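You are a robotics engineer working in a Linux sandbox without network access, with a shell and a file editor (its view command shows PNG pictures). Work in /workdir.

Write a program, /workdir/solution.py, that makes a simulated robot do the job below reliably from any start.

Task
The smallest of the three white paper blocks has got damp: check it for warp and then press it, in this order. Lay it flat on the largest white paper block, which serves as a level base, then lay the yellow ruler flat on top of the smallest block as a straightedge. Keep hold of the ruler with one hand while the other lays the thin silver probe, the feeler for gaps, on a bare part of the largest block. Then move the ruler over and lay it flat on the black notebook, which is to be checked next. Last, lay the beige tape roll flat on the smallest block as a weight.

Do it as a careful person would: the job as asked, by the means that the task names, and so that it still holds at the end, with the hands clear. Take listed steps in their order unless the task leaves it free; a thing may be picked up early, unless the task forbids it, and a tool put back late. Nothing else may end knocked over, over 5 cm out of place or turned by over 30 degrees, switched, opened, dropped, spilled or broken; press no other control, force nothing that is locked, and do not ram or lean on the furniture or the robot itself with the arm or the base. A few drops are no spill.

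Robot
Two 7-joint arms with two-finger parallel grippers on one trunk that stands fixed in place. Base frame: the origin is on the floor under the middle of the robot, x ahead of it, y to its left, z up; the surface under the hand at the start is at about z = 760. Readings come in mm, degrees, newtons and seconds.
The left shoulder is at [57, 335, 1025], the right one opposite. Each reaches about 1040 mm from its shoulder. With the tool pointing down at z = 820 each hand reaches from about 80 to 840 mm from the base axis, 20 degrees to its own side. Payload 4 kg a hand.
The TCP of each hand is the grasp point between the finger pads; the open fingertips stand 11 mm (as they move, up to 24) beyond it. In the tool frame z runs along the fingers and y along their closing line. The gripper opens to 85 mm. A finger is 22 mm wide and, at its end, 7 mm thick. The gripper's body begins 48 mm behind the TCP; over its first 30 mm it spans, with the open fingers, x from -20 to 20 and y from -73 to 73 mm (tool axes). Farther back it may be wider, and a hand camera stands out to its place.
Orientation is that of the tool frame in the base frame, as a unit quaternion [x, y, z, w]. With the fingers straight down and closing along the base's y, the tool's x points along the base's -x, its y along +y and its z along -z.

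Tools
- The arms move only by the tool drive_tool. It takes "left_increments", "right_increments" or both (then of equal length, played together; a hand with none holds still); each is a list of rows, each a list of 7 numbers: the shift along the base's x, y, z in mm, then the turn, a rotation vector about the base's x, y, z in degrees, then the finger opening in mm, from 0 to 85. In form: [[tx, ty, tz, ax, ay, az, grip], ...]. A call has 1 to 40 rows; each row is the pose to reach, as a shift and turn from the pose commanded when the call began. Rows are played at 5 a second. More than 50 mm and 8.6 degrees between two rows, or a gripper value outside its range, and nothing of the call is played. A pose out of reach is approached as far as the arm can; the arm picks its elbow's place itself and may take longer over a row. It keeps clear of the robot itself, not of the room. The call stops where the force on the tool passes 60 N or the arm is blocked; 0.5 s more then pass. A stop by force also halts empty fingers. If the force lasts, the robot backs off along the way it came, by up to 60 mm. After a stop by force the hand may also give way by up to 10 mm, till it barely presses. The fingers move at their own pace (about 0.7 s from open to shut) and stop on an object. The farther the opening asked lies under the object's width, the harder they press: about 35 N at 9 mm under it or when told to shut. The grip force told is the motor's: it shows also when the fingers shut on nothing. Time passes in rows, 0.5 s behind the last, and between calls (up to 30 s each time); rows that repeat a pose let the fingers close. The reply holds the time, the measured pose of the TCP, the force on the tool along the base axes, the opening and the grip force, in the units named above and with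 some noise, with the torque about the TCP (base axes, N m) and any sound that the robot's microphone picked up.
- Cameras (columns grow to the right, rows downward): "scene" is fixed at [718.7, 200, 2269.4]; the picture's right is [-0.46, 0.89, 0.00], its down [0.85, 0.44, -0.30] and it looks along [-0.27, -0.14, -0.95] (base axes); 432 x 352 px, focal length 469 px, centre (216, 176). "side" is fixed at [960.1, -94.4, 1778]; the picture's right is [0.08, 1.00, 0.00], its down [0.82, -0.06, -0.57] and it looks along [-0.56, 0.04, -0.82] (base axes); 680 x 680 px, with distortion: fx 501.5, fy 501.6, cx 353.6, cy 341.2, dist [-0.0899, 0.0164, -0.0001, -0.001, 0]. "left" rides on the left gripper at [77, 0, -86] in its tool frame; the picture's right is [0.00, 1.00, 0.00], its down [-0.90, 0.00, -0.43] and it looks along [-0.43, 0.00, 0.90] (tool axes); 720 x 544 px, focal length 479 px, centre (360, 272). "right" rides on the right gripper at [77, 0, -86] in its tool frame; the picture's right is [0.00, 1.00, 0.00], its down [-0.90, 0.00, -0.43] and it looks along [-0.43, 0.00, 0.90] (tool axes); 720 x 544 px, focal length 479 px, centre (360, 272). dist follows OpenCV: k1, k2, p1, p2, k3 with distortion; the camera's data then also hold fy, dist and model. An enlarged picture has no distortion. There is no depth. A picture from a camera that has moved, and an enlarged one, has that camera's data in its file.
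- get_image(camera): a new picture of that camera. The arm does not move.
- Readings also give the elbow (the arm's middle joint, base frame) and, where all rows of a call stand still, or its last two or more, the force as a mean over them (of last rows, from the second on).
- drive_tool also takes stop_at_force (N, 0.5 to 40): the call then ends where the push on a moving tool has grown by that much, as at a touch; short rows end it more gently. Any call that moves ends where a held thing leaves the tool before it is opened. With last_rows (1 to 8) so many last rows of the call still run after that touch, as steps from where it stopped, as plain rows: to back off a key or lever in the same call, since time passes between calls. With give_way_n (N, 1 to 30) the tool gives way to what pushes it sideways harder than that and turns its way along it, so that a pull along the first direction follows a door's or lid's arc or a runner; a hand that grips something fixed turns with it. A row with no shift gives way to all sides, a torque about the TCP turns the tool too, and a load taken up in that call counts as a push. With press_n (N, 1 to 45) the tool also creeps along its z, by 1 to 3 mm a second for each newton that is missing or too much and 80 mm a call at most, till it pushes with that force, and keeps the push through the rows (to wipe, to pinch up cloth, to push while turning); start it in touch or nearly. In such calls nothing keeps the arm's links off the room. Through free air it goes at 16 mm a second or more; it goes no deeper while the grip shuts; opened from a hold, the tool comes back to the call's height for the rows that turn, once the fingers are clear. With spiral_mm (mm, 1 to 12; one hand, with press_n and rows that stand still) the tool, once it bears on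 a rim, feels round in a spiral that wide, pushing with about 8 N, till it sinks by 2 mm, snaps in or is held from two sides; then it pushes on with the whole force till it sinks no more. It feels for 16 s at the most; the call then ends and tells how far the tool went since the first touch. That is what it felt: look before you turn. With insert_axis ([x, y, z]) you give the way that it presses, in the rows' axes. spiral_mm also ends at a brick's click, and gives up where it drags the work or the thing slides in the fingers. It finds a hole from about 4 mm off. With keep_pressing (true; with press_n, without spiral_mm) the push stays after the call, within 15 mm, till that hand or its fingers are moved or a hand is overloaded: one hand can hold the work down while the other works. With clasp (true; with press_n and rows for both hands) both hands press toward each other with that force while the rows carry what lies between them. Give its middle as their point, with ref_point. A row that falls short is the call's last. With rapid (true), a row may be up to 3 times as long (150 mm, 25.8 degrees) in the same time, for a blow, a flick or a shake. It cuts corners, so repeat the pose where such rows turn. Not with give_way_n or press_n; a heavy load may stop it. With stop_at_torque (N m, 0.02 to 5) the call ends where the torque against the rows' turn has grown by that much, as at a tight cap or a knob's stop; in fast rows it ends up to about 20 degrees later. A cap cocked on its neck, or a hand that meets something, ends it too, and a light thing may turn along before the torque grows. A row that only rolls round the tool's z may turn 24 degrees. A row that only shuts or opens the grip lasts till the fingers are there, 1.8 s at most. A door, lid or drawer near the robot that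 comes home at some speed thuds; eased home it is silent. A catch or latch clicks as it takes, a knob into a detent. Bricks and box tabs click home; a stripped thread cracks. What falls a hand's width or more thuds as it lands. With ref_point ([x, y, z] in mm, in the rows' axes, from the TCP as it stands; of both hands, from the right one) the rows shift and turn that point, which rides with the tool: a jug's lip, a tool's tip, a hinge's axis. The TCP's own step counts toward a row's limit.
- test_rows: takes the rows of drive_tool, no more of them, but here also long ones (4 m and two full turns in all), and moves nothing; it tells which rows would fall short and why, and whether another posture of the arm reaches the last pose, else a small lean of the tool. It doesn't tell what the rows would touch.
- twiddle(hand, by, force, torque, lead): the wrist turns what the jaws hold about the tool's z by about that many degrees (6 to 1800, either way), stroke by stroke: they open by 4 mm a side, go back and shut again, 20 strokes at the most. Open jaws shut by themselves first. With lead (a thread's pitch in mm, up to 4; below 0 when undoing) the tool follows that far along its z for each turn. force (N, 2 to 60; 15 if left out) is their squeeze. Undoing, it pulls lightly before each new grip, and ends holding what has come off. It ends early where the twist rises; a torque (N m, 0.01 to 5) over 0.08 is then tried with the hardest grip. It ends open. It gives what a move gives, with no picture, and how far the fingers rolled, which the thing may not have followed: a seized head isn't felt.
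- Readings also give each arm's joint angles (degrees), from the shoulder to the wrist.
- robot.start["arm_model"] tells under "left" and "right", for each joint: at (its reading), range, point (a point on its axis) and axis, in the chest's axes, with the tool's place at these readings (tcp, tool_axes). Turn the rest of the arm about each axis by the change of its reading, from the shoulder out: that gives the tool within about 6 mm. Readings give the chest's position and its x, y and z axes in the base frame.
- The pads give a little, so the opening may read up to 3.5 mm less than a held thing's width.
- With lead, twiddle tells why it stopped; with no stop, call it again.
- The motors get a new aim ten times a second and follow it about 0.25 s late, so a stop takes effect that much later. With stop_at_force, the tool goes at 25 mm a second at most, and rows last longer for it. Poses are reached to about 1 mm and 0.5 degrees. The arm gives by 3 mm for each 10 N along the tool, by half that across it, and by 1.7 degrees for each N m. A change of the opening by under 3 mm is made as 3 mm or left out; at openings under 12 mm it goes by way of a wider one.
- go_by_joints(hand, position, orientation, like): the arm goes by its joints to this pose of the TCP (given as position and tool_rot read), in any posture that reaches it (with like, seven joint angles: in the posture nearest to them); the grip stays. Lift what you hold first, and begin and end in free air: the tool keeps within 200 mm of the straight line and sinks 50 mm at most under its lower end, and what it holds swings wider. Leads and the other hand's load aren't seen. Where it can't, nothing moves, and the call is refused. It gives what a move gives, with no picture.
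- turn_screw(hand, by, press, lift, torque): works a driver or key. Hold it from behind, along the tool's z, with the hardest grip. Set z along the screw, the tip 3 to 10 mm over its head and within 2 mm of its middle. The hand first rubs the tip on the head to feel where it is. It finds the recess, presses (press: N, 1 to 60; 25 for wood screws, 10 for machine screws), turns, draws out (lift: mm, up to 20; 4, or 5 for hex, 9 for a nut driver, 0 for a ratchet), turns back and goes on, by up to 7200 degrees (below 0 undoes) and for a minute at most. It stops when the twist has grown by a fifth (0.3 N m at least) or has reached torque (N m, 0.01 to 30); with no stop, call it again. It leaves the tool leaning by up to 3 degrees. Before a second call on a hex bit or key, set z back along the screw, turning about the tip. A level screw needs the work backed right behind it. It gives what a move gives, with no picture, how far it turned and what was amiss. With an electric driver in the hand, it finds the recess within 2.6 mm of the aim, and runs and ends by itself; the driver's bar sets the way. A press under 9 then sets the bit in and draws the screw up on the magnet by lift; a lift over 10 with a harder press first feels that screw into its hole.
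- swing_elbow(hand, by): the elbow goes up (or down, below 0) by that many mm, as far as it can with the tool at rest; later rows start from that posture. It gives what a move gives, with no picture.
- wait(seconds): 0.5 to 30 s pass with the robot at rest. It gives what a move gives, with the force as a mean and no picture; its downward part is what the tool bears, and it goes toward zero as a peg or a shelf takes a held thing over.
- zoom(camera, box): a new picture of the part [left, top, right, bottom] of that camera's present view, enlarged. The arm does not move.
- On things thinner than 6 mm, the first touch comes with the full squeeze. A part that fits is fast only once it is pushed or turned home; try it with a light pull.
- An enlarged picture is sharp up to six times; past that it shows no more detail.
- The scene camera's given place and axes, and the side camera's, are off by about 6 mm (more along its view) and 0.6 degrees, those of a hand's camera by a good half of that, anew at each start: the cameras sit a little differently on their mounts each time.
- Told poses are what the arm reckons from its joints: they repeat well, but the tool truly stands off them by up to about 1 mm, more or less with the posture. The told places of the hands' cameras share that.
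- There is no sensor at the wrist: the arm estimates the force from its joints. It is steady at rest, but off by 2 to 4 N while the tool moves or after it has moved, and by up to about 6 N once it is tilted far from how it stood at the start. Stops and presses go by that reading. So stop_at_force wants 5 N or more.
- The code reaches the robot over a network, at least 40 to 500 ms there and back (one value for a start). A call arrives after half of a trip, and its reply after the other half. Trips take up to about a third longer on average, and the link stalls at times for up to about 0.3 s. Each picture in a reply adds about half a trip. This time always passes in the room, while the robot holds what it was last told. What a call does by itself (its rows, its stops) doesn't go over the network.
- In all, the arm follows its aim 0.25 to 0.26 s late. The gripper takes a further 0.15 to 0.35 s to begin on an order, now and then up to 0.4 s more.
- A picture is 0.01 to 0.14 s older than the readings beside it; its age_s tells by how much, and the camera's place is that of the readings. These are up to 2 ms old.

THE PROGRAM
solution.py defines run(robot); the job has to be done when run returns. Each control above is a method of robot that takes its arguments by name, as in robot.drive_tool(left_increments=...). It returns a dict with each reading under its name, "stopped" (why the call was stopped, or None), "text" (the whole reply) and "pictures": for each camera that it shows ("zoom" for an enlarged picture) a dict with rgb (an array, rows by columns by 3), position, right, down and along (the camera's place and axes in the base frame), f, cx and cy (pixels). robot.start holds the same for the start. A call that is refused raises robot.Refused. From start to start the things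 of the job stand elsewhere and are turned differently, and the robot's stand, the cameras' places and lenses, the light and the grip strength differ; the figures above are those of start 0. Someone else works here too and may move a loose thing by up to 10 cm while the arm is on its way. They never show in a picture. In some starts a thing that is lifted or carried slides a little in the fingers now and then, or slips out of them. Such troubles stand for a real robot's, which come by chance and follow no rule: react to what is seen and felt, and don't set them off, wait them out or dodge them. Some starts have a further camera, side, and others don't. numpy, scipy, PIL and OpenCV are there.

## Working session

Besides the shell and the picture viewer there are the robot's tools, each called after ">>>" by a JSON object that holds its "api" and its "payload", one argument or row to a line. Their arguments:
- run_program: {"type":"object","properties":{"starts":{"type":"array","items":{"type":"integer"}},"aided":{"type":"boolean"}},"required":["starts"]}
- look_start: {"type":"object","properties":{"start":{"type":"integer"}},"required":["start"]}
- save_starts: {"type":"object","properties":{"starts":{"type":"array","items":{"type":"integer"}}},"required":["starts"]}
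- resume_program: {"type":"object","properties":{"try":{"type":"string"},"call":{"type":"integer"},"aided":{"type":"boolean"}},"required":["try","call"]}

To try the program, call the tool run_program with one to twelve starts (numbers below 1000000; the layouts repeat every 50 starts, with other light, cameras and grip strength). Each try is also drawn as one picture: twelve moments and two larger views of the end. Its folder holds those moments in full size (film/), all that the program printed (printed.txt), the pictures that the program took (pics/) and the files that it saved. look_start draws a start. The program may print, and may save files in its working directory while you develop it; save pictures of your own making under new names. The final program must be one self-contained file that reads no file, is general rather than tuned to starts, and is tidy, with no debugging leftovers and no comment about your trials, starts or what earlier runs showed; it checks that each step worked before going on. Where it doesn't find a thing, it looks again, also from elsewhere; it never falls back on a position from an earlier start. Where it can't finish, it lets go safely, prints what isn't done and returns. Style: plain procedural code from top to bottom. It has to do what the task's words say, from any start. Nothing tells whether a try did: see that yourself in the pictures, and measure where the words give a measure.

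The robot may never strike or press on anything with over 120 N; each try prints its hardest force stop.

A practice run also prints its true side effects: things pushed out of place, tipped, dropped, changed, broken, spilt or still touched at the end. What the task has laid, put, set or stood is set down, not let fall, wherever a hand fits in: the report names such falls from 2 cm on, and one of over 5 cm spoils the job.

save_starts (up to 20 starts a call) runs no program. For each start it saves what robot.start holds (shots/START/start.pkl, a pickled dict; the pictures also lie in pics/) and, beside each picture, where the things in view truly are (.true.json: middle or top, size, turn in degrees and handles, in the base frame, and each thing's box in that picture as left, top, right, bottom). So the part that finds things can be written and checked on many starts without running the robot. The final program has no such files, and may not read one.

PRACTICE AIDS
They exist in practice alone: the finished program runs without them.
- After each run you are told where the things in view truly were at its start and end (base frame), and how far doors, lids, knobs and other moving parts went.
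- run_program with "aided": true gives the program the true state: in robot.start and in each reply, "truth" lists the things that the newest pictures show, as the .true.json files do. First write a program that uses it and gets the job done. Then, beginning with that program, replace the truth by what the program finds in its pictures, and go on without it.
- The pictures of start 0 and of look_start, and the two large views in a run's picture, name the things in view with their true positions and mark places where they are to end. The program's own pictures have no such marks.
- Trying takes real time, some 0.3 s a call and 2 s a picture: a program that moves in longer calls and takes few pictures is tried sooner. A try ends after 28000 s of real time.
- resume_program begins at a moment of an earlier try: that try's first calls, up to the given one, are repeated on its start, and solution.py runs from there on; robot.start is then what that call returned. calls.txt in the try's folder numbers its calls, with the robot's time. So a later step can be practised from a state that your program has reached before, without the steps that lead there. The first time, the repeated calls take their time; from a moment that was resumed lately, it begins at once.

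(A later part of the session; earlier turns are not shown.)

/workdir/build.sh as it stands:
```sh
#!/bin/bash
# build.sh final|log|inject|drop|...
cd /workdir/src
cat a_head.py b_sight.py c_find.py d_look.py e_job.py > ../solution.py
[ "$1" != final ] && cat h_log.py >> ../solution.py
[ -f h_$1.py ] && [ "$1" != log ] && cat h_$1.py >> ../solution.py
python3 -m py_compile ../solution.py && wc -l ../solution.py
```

>>> {"api": "run_program", "payload": {
  "starts": [176,178,179,200,201,202,203,204],
  "aided": true
}}

```text
start 176: the program ran to its end; ended at 365 s after 227 calls; force stops 0; side effects: none; picture: runs/027_start176/film.png
truly, at the start (base frame, mm): postcard block middle [520.0, -200.0, 765.0], turned -90.0 degrees; large paper block middle [496.0, 39.0, 765.0], turned 98.0 degrees; ruler middle [610.0, 350.0, 761.0], turned -90.0 degrees; stirring probe middle [635.0, -234.0, 764.0], turned 115.0 degrees; notebook middle [503.0, 371.0, 766.0], turned -6.0 degrees; masking tape middle [520.0, -423.0, 772.0], turned -49.0 degrees; fine marker middle [734.0, -347.0, 765.0], turned -96.0 degrees; cerulean blue tube middle [734.0, -275.0, 768.0], turned -87.0 degrees; burnt sienna tube middle [728.0, -238.0, 768.0], turned -94.0 degrees; cerulean blue tube cap middle [771.0, -273.0, 770.0], turned -87.0 degrees; burnt sienna tube cap middle [765.0, -240.0, 770.0], turned -94.0 degrees; pencil middle [760.0, -420.0, 764.0], turned 6.0 degrees; marker cap middle [784.0, -352.0, 765.0], turned -96.0 degrees; palette tin middle [730.0, -120.0, 767.0], turned -90.0 degrees; quinacridone gold half pan middle [748.0, 210.0, 765.0], turned 12.0 degrees; naphthol red half pan middle [758.0, 180.0, 765.0], turned -92.0 degrees
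truly, at the end (base frame, mm): postcard block middle [497.0, 103.0, 775.0], turned -84.0 degrees; large paper block middle [506.0, 67.0, 765.0], turned 97.0 degrees; ruler middle [513.0, 374.0, 774.0], turned -96.0 degrees; stirring probe middle [516.0, -30.0, 773.0], turned -172.0 degrees; notebook middle [509.0, 367.0, 766.0], turned -6.0 degrees; masking tape middle [496.0, 102.0, 792.0], turned -71.0 degrees; sponge middle [715.0, 605.0, 776.0]; watercolor block middle [745.0, 450.0, 765.0], turned -87.0 degrees; fine marker middle [734.0, -347.0, 765.0], turned -96.0 degrees; pencil middle [760.0, -420.0, 764.0], turned 6.0 degrees; cerulean blue tube middle [734.0, -275.0, 768.0], turned -87.0 degrees; burnt sienna tube middle [728.0, -238.0, 768.0], turned -94.0 degrees; marker cap middle [784.0, -352.0, 765.0], turned -96.0 degrees; cerulean blue tube cap middle [771.0, -273.0, 770.0], turned -87.0 degrees; arylide yellow deep half pan middle [767.0, 266.0, 765.0], turned 4.0 degrees; burnt sienna tube cap middle [765.0, -240.0, 770.0], turned -94.0 degrees
truly, parts that move: palette tin lid turns from 0 (shut) to 182 (open) degrees: 182 at the start, 182 to 182 on the way, 182 at the end
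The probe is not in the right hand.
The ruler is not in the left hand.
The ruler is not in the left hand.
The probe is not in the right hand.
The tape is not in the right hand.
The tape is not in the right hand.
Done.

start 178: the program ran to its end; ended at 303 s after 201 calls; force stops 0; side effects: none; picture: runs/027_start178/film.png
truly, at the start (base frame, mm): postcard block middle [516.0, -329.0, 765.0], turned -83.0 degrees; large paper block middle [519.0, 31.0, 765.0], turned -83.0 degrees; ruler middle [610.0, 350.0, 761.0], turned -90.0 degrees; stirring probe middle [647.0, -211.0, 764.0], turned -93.0 degrees; notebook middle [489.0, 333.0, 766.0], turned 173.0 degrees; masking tape middle [491.0, -516.0, 772.0], turned -164.0 degrees; quinacridone gold half pan middle [748.0, 210.0, 765.0], turned 12.0 degrees; naphthol red half pan middle [758.0, 180.0, 765.0], turned -92.0 degrees; alizarin crimson half pan middle [758.0, 159.0, 765.0], turned -91.0 degrees; quinacridone gold tube middle [734.0, 56.0, 766.0], turned 3.0 degrees; ultramarine blue half pan middle [757.0, 132.0, 765.0], turned -84.0 degrees; french ultramarine half pan middle [753.0, 108.0, 765.0], turned -84.0 degrees; quinacridone red half pan middle [767.0, 199.0, 765.0], turned -98.0 degrees; quinacridone burnt orange half pan middle [764.0, 225.0, 765.0], turned -56.0 degrees; sap green half pan middle [755.0, 88.0, 765.0], turned -92.0 degrees; burnt sienna tube middle [728.0, -238.0, 768.0], turned -94.0 degrees
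truly, at the end (base frame, mm): postcard block middle [515.0, 69.0, 775.0], turned -81.0 degrees; large paper block middle [519.0, 31.0, 765.0], turned -83.0 degrees; ruler middle [488.0, 332.0, 774.0], turned -96.0 degrees; stirring probe middle [532.0, -67.0, 773.0], turned 7.0 degrees; notebook middle [489.0, 333.0, 766.0], turned 173.0 degrees; masking tape middle [513.0, 70.0, 792.0], turned -164.0 degrees; sponge middle [715.0, 605.0, 776.0]; watercolor block middle [745.0, 450.0, 765.0], turned -87.0 degrees; fine marker middle [734.0, -347.0, 765.0], turned -96.0 degrees; pencil middle [760.0, -420.0, 764.0], turned 6.0 degrees; cerulean blue tube middle [734.0, -275.0, 768.0], turned -87.0 degrees; burnt sienna tube middle [728.0, -238.0, 768.0], turned -94.0 degrees; marker cap middle [784.0, -352.0, 765.0], turned -96.0 degrees; cerulean blue tube cap middle [771.0, -273.0, 770.0], turned -87.0 degrees; arylide yellow deep half pan middle [767.0, 266.0, 765.0], turned 4.0 degrees; burnt sienna tube cap middle [765.0, -240.0, 770.0], turned -94.0 degrees
truly, parts that move: palette tin lid turns from 0 (shut) to 182 (open) degrees: 182 at the start, 182 to 182 on the way, 182 at the end
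A hand met something beside the small block.
The ruler is not in the left hand.
The ruler is not in the left hand.
The probe is not in the right hand.
The tape is not in the right hand.
The tape is not in the right hand.
Done.

start 179: the program ran to its end; ended at 341 s after 161 calls; force stops 0; side effects: none; picture: runs/027_start179/film.png
truly, at the start (base frame, mm): postcard block middle [420.0, -250.0, 765.0], turned -90.0 degrees; large paper block middle [430.0, 0.0, 765.0], turned -90.0 degrees; ruler middle [510.0, 300.0, 761.0], turned -90.0 degrees; stirring probe middle [510.0, -250.0, 764.0], turned -90.0 degrees; notebook middle [381.0, 523.0, 766.0], turned -12.0 degrees; masking tape middle [479.0, -434.0, 772.0], turned -150.0 degrees; quinacridone gold half pan middle [648.0, 160.0, 765.0], turned 12.0 degrees; arylide yellow deep half pan middle [667.0, 216.0, 765.0], turned 4.0 degrees; quinacridone burnt orange half pan middle [664.0, 175.0, 765.0], turned -56.0 degrees; quinacridone red half pan middle [667.0, 149.0, 765.0], turned -98.0 degrees; naphthol red half pan middle [658.0, 130.0, 765.0], turned -92.0 degrees; alizarin crimson half pan middle [658.0, 109.0, 765.0], turned -91.0 degrees; ultramarine blue half pan middle [657.0, 82.0, 765.0], turned -84.0 degrees; burnt sienna tube middle [628.0, -288.0, 768.0], turned -94.0 degrees; quinacridone burnt orange tube middle [717.0, 172.0, 768.0], turned -97.0 degrees; french ultramarine half pan middle [653.0, 58.0, 765.0], turned -84.0 degrees
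truly, at the end (base frame, mm): postcard block middle [430.0, 34.0, 775.0], turned -91.0 degrees; large paper block middle [430.0, 0.0, 765.0], turned -90.0 degrees; ruler middle [385.0, 523.0, 774.0], turned -102.0 degrees; stirring probe middle [429.0, -98.0, 773.0], turned 0.0 degrees; notebook middle [381.0, 523.0, 766.0], turned -12.0 degrees; masking tape middle [429.0, 32.0, 792.0], turned 179.0 degrees; sponge middle [615.0, 555.0, 776.0]; fine marker middle [634.0, -397.0, 765.0], turned -96.0 degrees; watercolor block middle [645.0, 400.0, 765.0], turned -87.0 degrees; pencil middle [660.0, -470.0, 764.0], turned 6.0 degrees; cerulean blue tube middle [634.0, -325.0, 768.0], turned -87.0 degrees; burnt sienna tube middle [628.0, -288.0, 768.0], turned -94.0 degrees; marker cap middle [684.0, -402.0, 765.0], turned -96.0 degrees; cerulean blue tube cap middle [671.0, -323.0, 770.0], turned -87.0 degrees; burnt sienna tube cap middle [665.0, -290.0, 770.0], turned -94.0 degrees; round brush middle [743.0, 401.0, 764.0], turned 91.0 degrees
truly, parts that move: palette tin lid turns from 0 (shut) to 182 (open) degrees: 182 at the start, 182 to 182 on the way, 182 at the end
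The ruler is not in the left hand.
The ruler is not in the left hand.
The tape is not in the right hand.
Done.

start 200: the program ran to its end; ended at 260 s after 168 calls; force stops 0; side effects: none; picture: runs/027_start200/film.png
truly, at the start (base frame, mm): postcard block middle [447.0, -120.0, 765.0], turned 1.0 degrees; large paper block middle [415.0, 67.0, 765.0], turned 175.0 degrees; ruler middle [510.0, 350.0, 761.0], turned -90.0 degrees; stirring probe middle [363.0, -321.0, 764.0], turned 159.0 degrees; notebook middle [379.0, 493.0, 766.0], turned 1.0 degrees; masking tape middle [420.0, -501.0, 772.0], turned 104.0 degrees; fine marker middle [634.0, -347.0, 765.0], turned -96.0 degrees; cerulean blue tube middle [634.0, -275.0, 768.0], turned -87.0 degrees; burnt sienna tube middle [628.0, -238.0, 768.0], turned -94.0 degrees; cerulean blue tube cap middle [671.0, -273.0, 770.0], turned -87.0 degrees; burnt sienna tube cap middle [665.0, -240.0, 770.0], turned -94.0 degrees; marker cap middle [684.0, -352.0, 765.0], turned -96.0 degrees; pencil middle [660.0, -420.0, 764.0], turned 6.0 degrees; quinacridone gold half pan middle [648.0, 210.0, 765.0], turned 12.0 degrees; naphthol red half pan middle [658.0, 180.0, 765.0], turned -92.0 degrees; alizarin crimson half pan middle [658.0, 159.0, 765.0], turned -91.0 degrees
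truly, at the end (base frame, mm): postcard block middle [454.0, 63.0, 775.0], turned -5.0 degrees; large paper block middle [415.0, 67.0, 765.0], turned 175.0 degrees; ruler middle [384.0, 495.0, 774.0], turned -88.0 degrees; stirring probe middle [317.0, 77.0, 773.0], turned 85.0 degrees; notebook middle [381.0, 493.0, 766.0], turned 2.0 degrees; masking tape middle [453.0, 63.0, 792.0], turned 104.0 degrees; watercolor block middle [645.0, 450.0, 765.0], turned -87.0 degrees; sponge middle [615.0, 605.0, 776.0]; fine marker middle [634.0, -347.0, 765.0], turned -96.0 degrees; pencil middle [660.0, -420.0, 764.0], turned 6.0 degrees; cerulean blue tube middle [634.0, -275.0, 768.0], turned -87.0 degrees; marker cap middle [684.0, -352.0, 765.0], turned -96.0 degrees; burnt sienna tube middle [628.0, -238.0, 768.0], turned -94.0 degrees; cerulean blue tube cap middle [671.0, -273.0, 770.0], turned -87.0 degrees; arylide yellow deep half pan middle [667.0, 266.0, 765.0], turned 4.0 degrees; round brush middle [743.0, 451.0, 764.0], turned 91.0 degrees
truly, parts that move: palette tin lid turns from 0 (shut) to 182 (open) degrees: 182 at the start, 182 to 182 on the way, 182 at the end
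The ruler is not in the left hand.
The ruler is not in the left hand.
The ruler is not in the left hand.
The ruler is not in the left hand.
Done.

start 201: the program ran to its end; ended at 306 s after 182 calls; force stops 0; side effects: none; picture: runs/027_start201/film.png
truly, at the start (base frame, mm): postcard block middle [525.0, -261.0, 765.0], turned -171.0 degrees; large paper block middle [434.0, 43.0, 765.0], turned -103.0 degrees; ruler middle [560.0, 350.0, 761.0], turned -90.0 degrees; stirring probe middle [573.0, -99.0, 764.0], turned 93.0 degrees; notebook middle [439.0, 411.0, 766.0], turned -171.0 degrees; masking tape middle [539.0, -467.0, 772.0], turned -114.0 degrees; quinacridone gold half pan middle [698.0, 210.0, 765.0], turned 12.0 degrees; naphthol red half pan middle [708.0, 180.0, 765.0], turned -92.0 degrees; alizarin crimson half pan middle [708.0, 159.0, 765.0], turned -91.0 degrees; ultramarine blue half pan middle [707.0, 132.0, 765.0], turned -84.0 degrees; quinacridone gold tube middle [684.0, 56.0, 766.0], turned 3.0 degrees; french ultramarine half pan middle [703.0, 108.0, 765.0], turned -84.0 degrees; quinacridone red half pan middle [716.0, 200.0, 765.0], turned -98.0 degrees; quinacridone burnt orange half pan middle [714.0, 225.0, 765.0], turned -55.0 degrees; sap green half pan middle [705.0, 88.0, 765.0], turned -92.0 degrees; arylide yellow deep half pan middle [717.0, 267.0, 765.0], turned 4.0 degrees
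truly, at the end (base frame, mm): postcard block middle [444.0, 91.0, 775.0], turned 168.0 degrees; large paper block middle [434.0, 43.0, 765.0], turned -103.0 degrees; ruler middle [436.0, 409.0, 774.0], turned -82.0 degrees; stirring probe middle [411.0, -33.0, 773.0], turned -173.0 degrees; notebook middle [439.0, 411.0, 766.0], turned -171.0 degrees; masking tape middle [443.0, 92.0, 792.0], turned -115.0 degrees; watercolor block middle [695.0, 450.0, 765.0], turned -87.0 degrees; sponge middle [665.0, 605.0, 776.0]; fine marker middle [684.0, -347.0, 765.0], turned -96.0 degrees; pencil middle [710.0, -420.0, 764.0], turned 6.0 degrees; cerulean blue tube middle [684.0, -275.0, 768.0], turned -87.0 degrees; marker cap middle [734.0, -351.0, 765.0], turned -96.0 degrees; burnt sienna tube middle [678.0, -238.0, 768.0], turned -94.0 degrees; cerulean blue tube cap middle [721.0, -273.0, 770.0], turned -87.0 degrees; arylide yellow deep half pan middle [717.0, 267.0, 765.0], turned 4.0 degrees; burnt sienna tube cap middle [715.0, -240.0, 770.0], turned -94.0 degrees
truly, parts that move: palette tin lid turns from 0 (shut) to 182 (open) degrees: 182 at the start, 182 to 182 on the way, 182 at the end; scale tare button slides from 0 (shut) to 2 (open) mm: -0 at the start, -0 to -0 on the way, -0 at the end
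The probe is not in the right hand.
The probe is not in the right hand.
The ruler is not in the left hand.
The tape is not in the right hand.
The tape is not in the right hand.
Done.

start 202: the program ran to its end; ended at 368 s after 241 calls; force stops 0; side effects: none; picture: runs/027_start202/film.png
truly, at the start (base frame, mm): postcard block middle [467.0, -146.0, 765.0], turned 111.0 degrees; large paper block middle [416.0, 145.0, 765.0], turned 174.0 degrees; ruler middle [537.0, 421.0, 761.0], turned -89.0 degrees; stirring probe middle [566.0, -196.0, 764.0], turned 90.0 degrees; notebook middle [399.0, 452.0, 766.0], turned -5.0 degrees; masking tape middle [385.0, -353.0, 772.0], turned 76.0 degrees; quinacridone gold half pan middle [648.0, 260.0, 765.0], turned 12.0 degrees; naphthol red half pan middle [658.0, 230.0, 765.0], turned -92.0 degrees; quinacridone burnt orange half pan middle [664.0, 275.0, 765.0], turned -56.0 degrees; quinacridone red half pan middle [667.0, 249.0, 765.0], turned -98.0 degrees; alizarin crimson half pan middle [658.0, 209.0, 765.0], turned -91.0 degrees; arylide yellow deep half pan middle [667.0, 316.0, 765.0], turned 4.0 degrees; ultramarine blue half pan middle [657.0, 182.0, 765.0], turned -84.0 degrees; french ultramarine half pan middle [653.0, 158.0, 765.0], turned -84.0 degrees; sap green half pan middle [655.0, 138.0, 765.0], turned -92.0 degrees; quinacridone gold tube middle [634.0, 106.0, 766.0], turned 3.0 degrees
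truly, at the end (base frame, mm): postcard block middle [467.0, 144.0, 775.0], turned 86.0 degrees; large paper block middle [416.0, 145.0, 765.0], turned 174.0 degrees; ruler middle [402.0, 455.0, 774.0], turned -95.0 degrees; stirring probe middle [319.0, 161.0, 773.0], turned 84.0 degrees; notebook middle [399.0, 452.0, 766.0], turned -5.0 degrees; masking tape middle [467.0, 142.0, 792.0], turned 73.0 degrees; watercolor block middle [645.0, 500.0, 765.0], turned -87.0 degrees; pencil middle [660.0, -370.0, 764.0], turned 6.0 degrees; fine marker middle [634.0, -297.0, 765.0], turned -96.0 degrees; sponge middle [615.0, 655.0, 776.0]; arylide yellow deep half pan middle [667.0, 316.0, 765.0], turned 4.0 degrees; quinacridone gold half pan middle [648.0, 260.0, 765.0], turned 12.0 degrees; quinacridone burnt orange half pan middle [664.0, 275.0, 765.0], turned -56.0 degrees; marker cap middle [684.0, -302.0, 765.0], turned -96.0 degrees; cerulean blue tube middle [634.0, -225.0, 768.0], turned -87.0 degrees; round brush middle [743.0, 501.0, 764.0], turned 91.0 degrees
truly, parts that move: palette tin lid turns from 0 (shut) to 182 (open) degrees: 182 at the start, 182 to 182 on the way, 182 at the end
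The probe is not in the right hand.
The ruler is not in the left hand.
The ruler is not in the left hand.
The probe is not in the right hand.
The ruler is not in the left hand.
The ruler is not in the left hand.
The tape is not in the right hand.
The tape is not in the right hand.
Done.

start 203: the program ran to its end; ended at 316 s after 192 calls; force stops 0; side effects: none; picture: runs/027_start203/film.png
truly, at the start (base frame, mm): postcard block middle [575.0, -175.0, 765.0], turned -170.0 degrees; large paper block middle [523.0, 128.0, 765.0], turned 155.0 degrees; ruler middle [527.0, 438.0, 761.0], turned -142.0 degrees; stirring probe middle [643.0, -356.0, 764.0], turned 89.0 degrees; notebook middle [481.0, 647.0, 766.0], turned -87.0 degrees; masking tape middle [496.0, -342.0, 772.0], turned -32.0 degrees; burnt sienna tube middle [728.0, -188.0, 768.0], turned -94.0 degrees; cerulean blue tube middle [734.0, -225.0, 768.0], turned -87.0 degrees; fine marker middle [734.0, -297.0, 765.0], turned -96.0 degrees; burnt sienna tube cap middle [765.0, -190.0, 770.0], turned -94.0 degrees; palette tin middle [730.0, -70.0, 767.0], turned -90.0 degrees; cerulean blue tube cap middle [771.0, -223.0, 770.0], turned -87.0 degrees; quinacridone gold half pan middle [748.0, 260.0, 765.0], turned 12.0 degrees; arylide yellow deep half pan middle [767.0, 317.0, 765.0], turned 4.0 degrees; marker cap middle [784.0, -301.0, 765.0], turned -96.0 degrees; quinacridone burnt orange half pan middle [764.0, 275.0, 765.0], turned -55.0 degrees
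truly, at the end (base frame, mm): postcard block middle [488.0, 140.0, 775.0], turned 155.0 degrees; large paper block middle [523.0, 128.0, 765.0], turned 155.0 degrees; ruler middle [482.0, 644.0, 774.0], turned 3.0 degrees; stirring probe middle [612.0, 89.0, 773.0], turned 65.0 degrees; notebook middle [481.0, 647.0, 766.0], turned -87.0 degrees; masking tape middle [486.0, 139.0, 792.0], turned -38.0 degrees; watercolor block middle [745.0, 500.0, 765.0], turned -87.0 degrees; pencil middle [760.0, -370.0, 764.0], turned 6.0 degrees; sponge middle [715.0, 655.0, 776.0]; fine marker middle [734.0, -297.0, 765.0], turned -96.0 degrees; arylide yellow deep half pan middle [767.0, 317.0, 765.0], turned 4.0 degrees; quinacridone gold half pan middle [748.0, 260.0, 765.0], turned 12.0 degrees; quinacridone burnt orange half pan middle [764.0, 275.0, 765.0], turned -55.0 degrees; cerulean blue tube middle [734.0, -225.0, 768.0], turned -87.0 degrees; marker cap middle [784.0, -301.0, 765.0], turned -96.0 degrees; quinacridone red half pan middle [766.0, 250.0, 765.0], turned -98.0 degrees
truly, parts that move: palette tin lid turns from 0 (shut) to 182 (open) degrees: 182 at the start, 182 to 182 on the way, 182 at the end; scale tare button slides from 0 (shut) to 2 (open) mm: -0 at the start, -0 to -0 on the way, -0 at the end
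The ruler is not in the left hand.
The ruler is not in the left hand.
The ruler is not in the left hand.
The tape is not in the right hand.
The tape is not in the right hand.
Done.

start 204: the program ran to its end; ended at 481 s after 238 calls; force stops 0; side effects: none; picture: runs/027_start204/film.png
truly, at the start (base frame, mm): postcard block middle [508.0, -185.0, 765.0], turned -166.0 degrees; large paper block middle [530.0, 50.0, 765.0], turned -90.0 degrees; ruler middle [610.0, 350.0, 761.0], turned -90.0 degrees; stirring probe middle [654.0, -239.0, 764.0], turned -81.0 degrees; notebook middle [490.0, 370.0, 766.0], turned 0.0 degrees; masking tape middle [521.0, -464.0, 772.0], turned -143.0 degrees; burnt sienna tube middle [728.0, -238.0, 768.0], turned -94.0 degrees; cerulean blue tube middle [734.0, -275.0, 768.0], turned -87.0 degrees; quinacridone gold half pan middle [748.0, 210.0, 765.0], turned 12.0 degrees; naphthol red half pan middle [758.0, 180.0, 765.0], turned -92.0 degrees; alizarin crimson half pan middle [758.0, 159.0, 765.0], turned -91.0 degrees; quinacridone gold tube middle [734.0, 56.0, 766.0], turned 3.0 degrees; ultramarine blue half pan middle [757.0, 132.0, 765.0], turned -84.0 degrees; fine marker middle [734.0, -347.0, 765.0], turned -96.0 degrees; palette tin middle [730.0, -120.0, 767.0], turned -90.0 degrees; french ultramarine half pan middle [753.0, 108.0, 765.0], turned -84.0 degrees
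truly, at the end (base frame, mm): postcard block middle [528.0, 98.0, 775.0], turned -180.0 degrees; large paper block middle [530.0, 50.0, 765.0], turned -90.0 degrees; ruler middle [495.0, 370.0, 774.0], turned -90.0 degrees; stirring probe middle [528.0, -51.0, 773.0], turned 0.0 degrees; notebook middle [490.0, 370.0, 766.0], turned 0.0 degrees; masking tape middle [527.0, 97.0, 792.0], turned -157.0 degrees; sponge middle [715.0, 605.0, 776.0]; watercolor block middle [745.0, 450.0, 765.0], turned -87.0 degrees; fine marker middle [734.0, -347.0, 765.0], turned -96.0 degrees; pencil middle [760.0, -420.0, 764.0], turned 6.0 degrees; cerulean blue tube middle [734.0, -275.0, 768.0], turned -87.0 degrees; burnt sienna tube middle [728.0, -238.0, 768.0], turned -94.0 degrees; marker cap middle [784.0, -352.0, 765.0], turned -96.0 degrees; cerulean blue tube cap middle [771.0, -273.0, 770.0], turned -87.0 degrees; arylide yellow deep half pan middle [767.0, 266.0, 765.0], turned 4.0 degrees; burnt sienna tube cap middle [765.0, -240.0, 770.0], turned -94.0 degrees
truly, parts that move: palette tin lid turns from 0 (shut) to 182 (open) degrees: 182 at the start, 182 to 182 on the way, 182 at the end; scale tare button slides from 0 (shut) to 2 (open) mm: -0 at the start, -0 to -0 on the way, -0 at the end
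The probe is not in the right hand.
The probe is not in the right hand.
The ruler is not in the left hand.
The ruler is not in the left hand.
The ruler is not in the left hand.
The tape is not in the right hand.
The tape is not in the right hand.
Done.
```

```bash
cd /workdir && grep -n -B7 -A3 ">> large paper" runs/027_start176/log.txt | grep -v "view " | cut -c1-190 | head -40; echo; grep -n -B12 -A6 "A hand met" runs/027_start178/log.txt | grep -v "view " | cut -c1-200
```

```text
22-   grip small block mid [0. 0.] turn 0.0 open None free 8.0
23-try_clasp
24-    13 t33.6 try_clasp |l [520.4, -107.0, 850.6] y-0 F[-0.7, 0.3, 3.4] g0.0 j120 |r [520.3, -292.2, 850.1] y-0 F[-1.7, -1.4, 1.0] g0.0 j146 
27-   confirm small block True [519.7, -200.7, 89.6, 760.0] ERR [-0.3, -0.7, -0.4, 0.0] cpu 0.1 seen 1.00 agree 0.99 worst 0.99 pin 1 at [520.0, -201.0, 90.0, 760.0]
28-    16 t35.2 try_clasp |l [520.0, -108.1, 813.2] y-0 F[-0.5, -0.5, 1.7] g0.0 j119 |r [519.0, -293.2, 813.1] y-0 F[-0.4, -0.2, 2.3] g0.0 j144 
29:        >> large paper block [506.0, 68.0, 765.0] 97.0 tilt 0
30-    17 t38.4 try_clasp |l [520.5, -110.0, 786.8] y-1 F[0.0, -1.3, -0.2] g0.0 j119 |r [519.1, -292.5, 786.5] y-0 F[1.7, -1.6, 2.7] g0.0 j144 

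21-   recognise tape True [490.4, -517.4, 0.0, 760.0] ERR [-0.6, -1.4, 0.0, 0.4] cpu 0.8 seen 1.00 agree 0.85 worst 0.64 pin 1 at [490.0, -517.0, 0.0, 760.0]
22-   grip small block mid [0. 0.] turn 0.0 open None free 32.6
23-try_clasp
24-    13 t31.6 try_clasp |l [504.5, -238.0, 849.0] y6 F[-0.4, -0.2, -2.0] g0.0 j108 |r [525.7, -422.4, 850.1] y6 F[0.4, -0.8, 1.0] g0.0 j168 
27-   confirm small block True [515.9, -329.6, 96.7, 760.0] ERR [-0.1, -0.6, -0.3, 0.0] cpu 0.1 seen 1.00 agree 1.00 worst 0.99 pin 1 at [516.0, -330.0, 97.0, 760.0]
28-    16 t33.8 try_clasp |l [505.2, -238.5, 814.0] y7 F[0.1, -0.5, -2.0] g0.0 j107 |r [526.7, -422.4, 813.0] y7 F[-0.1, 0.6, 0.5] g0.0 j168 
29-        >> postcard block [549.0, -269.0, 765.0] -84.0 tilt 0
30-    17 t36.6 try_clasp |l [505.6, -238.3, 794.0] y7 F[-0.6, -0.1, -0.8] g0.0 j107 |r [527.1, -419.7, 790.2] y7 F[0.3, -0.3, 0.2] g0.0 j167 stopped in row 10 (left hand): touch
31-    18 t37.9 try_clasp |l [505.4, -238.4, 794.0] y7 F[-0.4, 0.5, -0.4] g0.0 j107 |r [526.1, -421.2, 787.4] y7 F[0.5, 0.0, -2.4] g0.0 j167 stopped in row 3 (left hand): touch
32-    19 t39.2 try_clasp |l [505.4, -238.5, 794.0] y7 F[-0.1, 0.3, -1.3] g0.0 j107 |r [526.6, -421.4, 787.5] y7 F[-0.6, 0.6, -0.3] g0.0 j167 stopped in row 3 (left hand): touch
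33:PRINT A hand met something beside the small block.
34-  -> try_clasp False
35-    20 t40.4 lay_small_block |l [505.6, -238.5, 819.6] y7 F[-0.1, 1.0, -3.7] g0.0 j108 |r [527.3, -421.6, 819.5] y7 F[-0.2, 0.4, -1.3] g0.0 j168 
36-    21 t41.3 lay_small_block |l [505.1, -238.8, 848.4] y7 F[0.1, -0.7, -3.5] g0.0 j108 |r [525.5, -421.1, 847.7] y7 F[-0.8, 1.1, 0.1] g0.0 j169 
37-    22 t45.0 park |l [439.6, 460.6, 979.4] y45 F[-0.1, 0.4, -3.1] g0.0 j135 
38-find right small block
39-    23 t47.3 find |r [465.1, -321.2, 1104.7] y-10 F[-1.3, 0.9, -0.6] g84.8 j144 
```

```bash
cd /workdir && ./build.sh final && grep -n -i "truth\|open(\|pickle\|DEV\|debug\|start [0-9]\|trial" solution.py; python3 -m pyflakes solution.py 2>&1 | head; awk 'length>140' solution.py | wc -l
```

```text
1384 ../solution.py
python3.13: No module named pyflakes
0
```

>>> {"api": "run_program", "payload": {
  "starts": [205,206,207,208]
}}

```text
start 205: the program ran to its end; ended at 181 s after 109 calls; force stops 0; side effects: none; picture: runs/028_start205/film.png
truly, at the start (base frame, mm): postcard block middle [432.0, -184.0, 765.0], turned 32.0 degrees; large paper block middle [493.0, 96.0, 765.0], turned 179.0 degrees; ruler middle [560.0, 350.0, 761.0], turned -90.0 degrees; stirring probe middle [572.0, -196.0, 764.0], turned 86.0 degrees; notebook middle [426.0, 353.0, 766.0], turned 179.0 degrees; masking tape middle [524.0, -362.0, 772.0], turned 101.0 degrees; quinacridone gold half pan middle [698.0, 210.0, 765.0], turned 12.0 degrees; naphthol red half pan middle [708.0, 180.0, 765.0], turned -92.0 degrees; quinacridone burnt orange half pan middle [714.0, 225.0, 765.0], turned -56.0 degrees; burnt sienna tube middle [678.0, -238.0, 768.0], turned -94.0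 degrees; alizarin crimson half pan middle [708.0, 159.0, 765.0], turned -91.0 degrees; quinacridone red half pan middle [717.0, 199.0, 765.0], turned -98.0 degrees; arylide yellow deep half pan middle [717.0, 266.0, 765.0], turned 4.0 degrees; cerulean blue tube middle [684.0, -275.0, 768.0], turned -87.0 degrees; ultramarine blue half pan middle [707.0, 132.0, 765.0], turned -84.0 degrees; french ultramarine half pan middle [703.0, 108.0, 765.0], turned -84.0 degrees
truly, at the end (base frame, mm): postcard block middle [530.0, 95.0, 775.0], turned -1.0 degrees; large paper block middle [493.0, 96.0, 765.0], turned 179.0 degrees; ruler middle [424.0, 353.0, 774.0], turned -91.0 degrees; stirring probe middle [392.0, 101.0, 773.0], turned 89.0 degrees; notebook middle [426.0, 353.0, 766.0], turned 179.0 degrees; masking tape middle [528.0, 94.0, 792.0], turned 100.0 degrees; watercolor block middle [695.0, 450.0, 765.0], turned -87.0 degrees; sponge middle [665.0, 605.0, 776.0]; fine marker middle [684.0, -347.0, 765.0], turned -96.0 degrees; pencil middle [710.0, -420.0, 764.0], turned 6.0 degrees; cerulean blue tube middle [684.0, -275.0, 768.0], turned -87.0 degrees; marker cap middle [734.0, -352.0, 765.0], turned -96.0 degrees; burnt sienna tube middle [678.0, -238.0, 768.0], turned -94.0 degrees; cerulean blue tube cap middle [721.0, -273.0, 770.0], turned -87.0 degrees; arylide yellow deep half pan middle [717.0, 266.0, 765.0], turned 4.0 degrees; burnt sienna tube cap middle [715.0, -240.0, 770.0], turned -94.0 degrees
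truly, parts that move: palette tin lid turns from 0 (shut) to 182 (open) degrees: 182 at the start, 182 to 182 on the way, 182 at the end
A hand met something beside the small block.
Done.

start 206: the program ran to its end; ended at 200 s after 126 calls; force stops 0; side effects: none; picture: runs/028_start206/film.png
truly, at the start (base frame, mm): postcard block middle [432.0, -255.0, 765.0], turned 60.0 degrees; large paper block middle [440.0, -5.0, 765.0], turned 88.0 degrees; ruler middle [560.0, 300.0, 761.0], turned -90.0 degrees; stirring probe middle [609.0, -277.0, 764.0], turned -79.0 degrees; notebook middle [457.0, 409.0, 766.0], turned 3.0 degrees; masking tape middle [435.0, -476.0, 772.0], turned -89.0 degrees; quinacridone gold half pan middle [698.0, 160.0, 765.0], turned 12.0 degrees; quinacridone burnt orange half pan middle [714.0, 175.0, 765.0], turned -56.0 degrees; naphthol red half pan middle [708.0, 130.0, 765.0], turned -92.0 degrees; arylide yellow deep half pan middle [717.0, 216.0, 765.0], turned 4.0 degrees; quinacridone red half pan middle [717.0, 149.0, 765.0], turned -98.0 degrees; alizarin crimson half pan middle [708.0, 109.0, 765.0], turned -91.0 degrees; ultramarine blue half pan middle [707.0, 82.0, 765.0], turned -84.0 degrees; french ultramarine half pan middle [703.0, 58.0, 765.0], turned -84.0 degrees; quinacridone gold tube middle [684.0, 6.0, 766.0], turned 3.0 degrees; sap green half pan middle [705.0, 38.0, 765.0], turned -92.0 degrees
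truly, at the end (base frame, mm): postcard block middle [444.0, 35.0, 775.0], turned 85.0 degrees; large paper block middle [440.0, -5.0, 765.0], turned 88.0 degrees; ruler middle [463.0, 414.0, 774.0], turned -87.0 degrees; stirring probe middle [435.0, -106.0, 773.0], turned -3.0 degrees; notebook middle [457.0, 409.0, 766.0], turned 3.0 degrees; masking tape middle [444.0, 33.0, 792.0], turned -85.0 degrees; sponge middle [665.0, 555.0, 776.0]; fine marker middle [684.0, -397.0, 765.0], turned -96.0 degrees; watercolor block middle [695.0, 400.0, 765.0], turned -87.0 degrees; pencil middle [710.0, -470.0, 764.0], turned 6.0 degrees; cerulean blue tube middle [684.0, -325.0, 768.0], turned -87.0 degrees; burnt sienna tube middle [678.0, -288.0, 768.0], turned -94.0 degrees; marker cap middle [734.0, -402.0, 765.0], turned -96.0 degrees; cerulean blue tube cap middle [721.0, -323.0, 770.0], turned -87.0 degrees; burnt sienna tube cap middle [715.0, -290.0, 770.0], turned -94.0 degrees; round brush middle [793.0, 401.0, 764.0], turned 91.0 degrees
truly, parts that move: palette tin lid turns from 0 (shut) to 182 (open) degrees: 182 at the start, 182 to 182 on the way, 182 at the end
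The ruler is not in the left hand.
The tape is not in the right hand.
Done.

start 207: the program ran to its end; ended at 158 s after 96 calls; force stops 0; side effects: none; picture: runs/028_start207/film.png
truly, at the start (base frame, mm): postcard block middle [405.0, -248.0, 765.0], turned -104.0 degrees; large paper block middle [410.0, 17.0, 765.0], turned 171.0 degrees; ruler middle [523.0, 389.0, 761.0], turned 83.0 degrees; stirring probe middle [510.0, -200.0, 764.0], turned -90.0 degrees; notebook middle [365.0, 363.0, 766.0], turned -7.0 degrees; masking tape middle [369.0, -428.0, 772.0], turned -83.0 degrees; quinacridone gold half pan middle [648.0, 210.0, 765.0], turned 12.0 degrees; naphthol red half pan middle [658.0, 180.0, 765.0], turned -92.0 degrees; alizarin crimson half pan middle [658.0, 159.0, 765.0], turned -91.0 degrees; quinacridone burnt orange half pan middle [664.0, 225.0, 765.0], turned -56.0 degrees; quinacridone red half pan middle [667.0, 199.0, 765.0], turned -98.0 degrees; ultramarine blue half pan middle [657.0, 132.0, 765.0], turned -84.0 degrees; arylide yellow deep half pan middle [667.0, 266.0, 765.0], turned 4.0 degrees; french ultramarine half pan middle [653.0, 108.0, 765.0], turned -84.0 degrees; quinacridone gold tube middle [634.0, 56.0, 766.0], turned 3.0 degrees; sap green half pan middle [655.0, 88.0, 765.0], turned -92.0 degrees
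truly, at the end (base frame, mm): postcard block middle [463.0, 5.0, 775.0], turned -100.0 degrees; large paper block middle [410.0, 17.0, 765.0], turned 171.0 degrees; ruler middle [369.0, 364.0, 774.0], turned 83.0 degrees; stirring probe middle [312.0, 33.0, 773.0], turned -99.0 degrees; notebook middle [365.0, 363.0, 766.0], turned -7.0 degrees; masking tape middle [463.0, 2.0, 792.0], turned -86.0 degrees; watercolor block middle [645.0, 450.0, 765.0], turned -87.0 degrees; sponge middle [615.0, 605.0, 776.0]; fine marker middle [634.0, -347.0, 765.0], turned -96.0 degrees; pencil middle [660.0, -420.0, 764.0], turned 6.0 degrees; cerulean blue tube middle [634.0, -275.0, 768.0], turned -87.0 degrees; marker cap middle [684.0, -352.0, 765.0], turned -96.0 degrees; burnt sienna tube middle [628.0, -238.0, 768.0], turned -94.0 degrees; cerulean blue tube cap middle [671.0, -273.0, 770.0], turned -87.0 degrees; arylide yellow deep half pan middle [667.0, 266.0, 765.0], turned 4.0 degrees; round brush middle [743.0, 451.0, 764.0], turned 91.0 degrees
truly, parts that move: palette tin lid turns from 0 (shut) to 182 (open) degrees: 182 at the start, 182 to 182 on the way, 182 at the end
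Done.

start 208: the program ran to its end; ended at 222 s after 133 calls; force stops 0; side effects: none; picture: runs/028_start208/film.png
truly, at the start (base frame, mm): postcard block middle [542.0, -320.0, 765.0], turned -81.0 degrees; large paper block middle [500.0, -77.0, 765.0], turned 80.0 degrees; ruler middle [610.0, 300.0, 761.0], turned -90.0 degrees; stirring probe middle [581.0, -427.0, 764.0], turned -180.0 degrees; notebook middle [482.0, 294.0, 766.0], turned -176.0 degrees; masking tape middle [509.0, -547.0, 772.0], turned 176.0 degrees; quinacridone gold half pan middle [748.0, 160.0, 765.0], turned 12.0 degrees; naphthol red half pan middle [758.0, 130.0, 765.0], turned -92.0 degrees; alizarin crimson half pan middle [758.0, 109.0, 765.0], turned -91.0 degrees; quinacridone gold tube middle [734.0, 6.0, 766.0], turned 3.0 degrees; ultramarine blue half pan middle [757.0, 82.0, 765.0], turned -84.0 degrees; french ultramarine half pan middle [753.0, 58.0, 765.0], turned -84.0 degrees; quinacridone red half pan middle [767.0, 149.0, 765.0], turned -98.0 degrees; quinacridone burnt orange half pan middle [764.0, 175.0, 765.0], turned -56.0 degrees; sap green half pan middle [755.0, 38.0, 765.0], turned -92.0 degrees; fine marker middle [734.0, -397.0, 765.0], turned -96.0 degrees
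truly, at the end (base frame, mm): postcard block middle [503.0, -34.0, 775.0], turned -100.0 degrees; large paper block middle [500.0, -77.0, 765.0], turned 80.0 degrees; ruler middle [482.0, 292.0, 774.0], turned -85.0 degrees; stirring probe middle [479.0, -175.0, 773.0], turned 170.0 degrees; notebook middle [484.0, 292.0, 766.0], turned -175.0 degrees; masking tape middle [501.0, -35.0, 792.0], turned 179.0 degrees; sponge middle [715.0, 555.0, 776.0]; fine marker middle [734.0, -397.0, 765.0], turned -96.0 degrees; watercolor block middle [745.0, 400.0, 765.0], turned -87.0 degrees; pencil middle [760.0, -470.0, 764.0], turned 6.0 degrees; cerulean blue tube middle [734.0, -325.0, 768.0], turned -87.0 degrees; burnt sienna tube middle [728.0, -288.0, 768.0], turned -94.0 degrees; marker cap middle [784.0, -402.0, 765.0], turned -96.0 degrees; cerulean blue tube cap middle [771.0, -323.0, 770.0], turned -87.0 degrees; burnt sienna tube cap middle [765.0, -290.0, 770.0], turned -94.0 degrees
truly, parts that move: palette tin lid turns from 0 (shut) to 182 (open) degrees: 182 at the start, 182 to 182 on the way, 182 at the end
The ruler is not in the left hand.
The ruler is not in the left hand.
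The ruler is not in the left hand.
Done.
```

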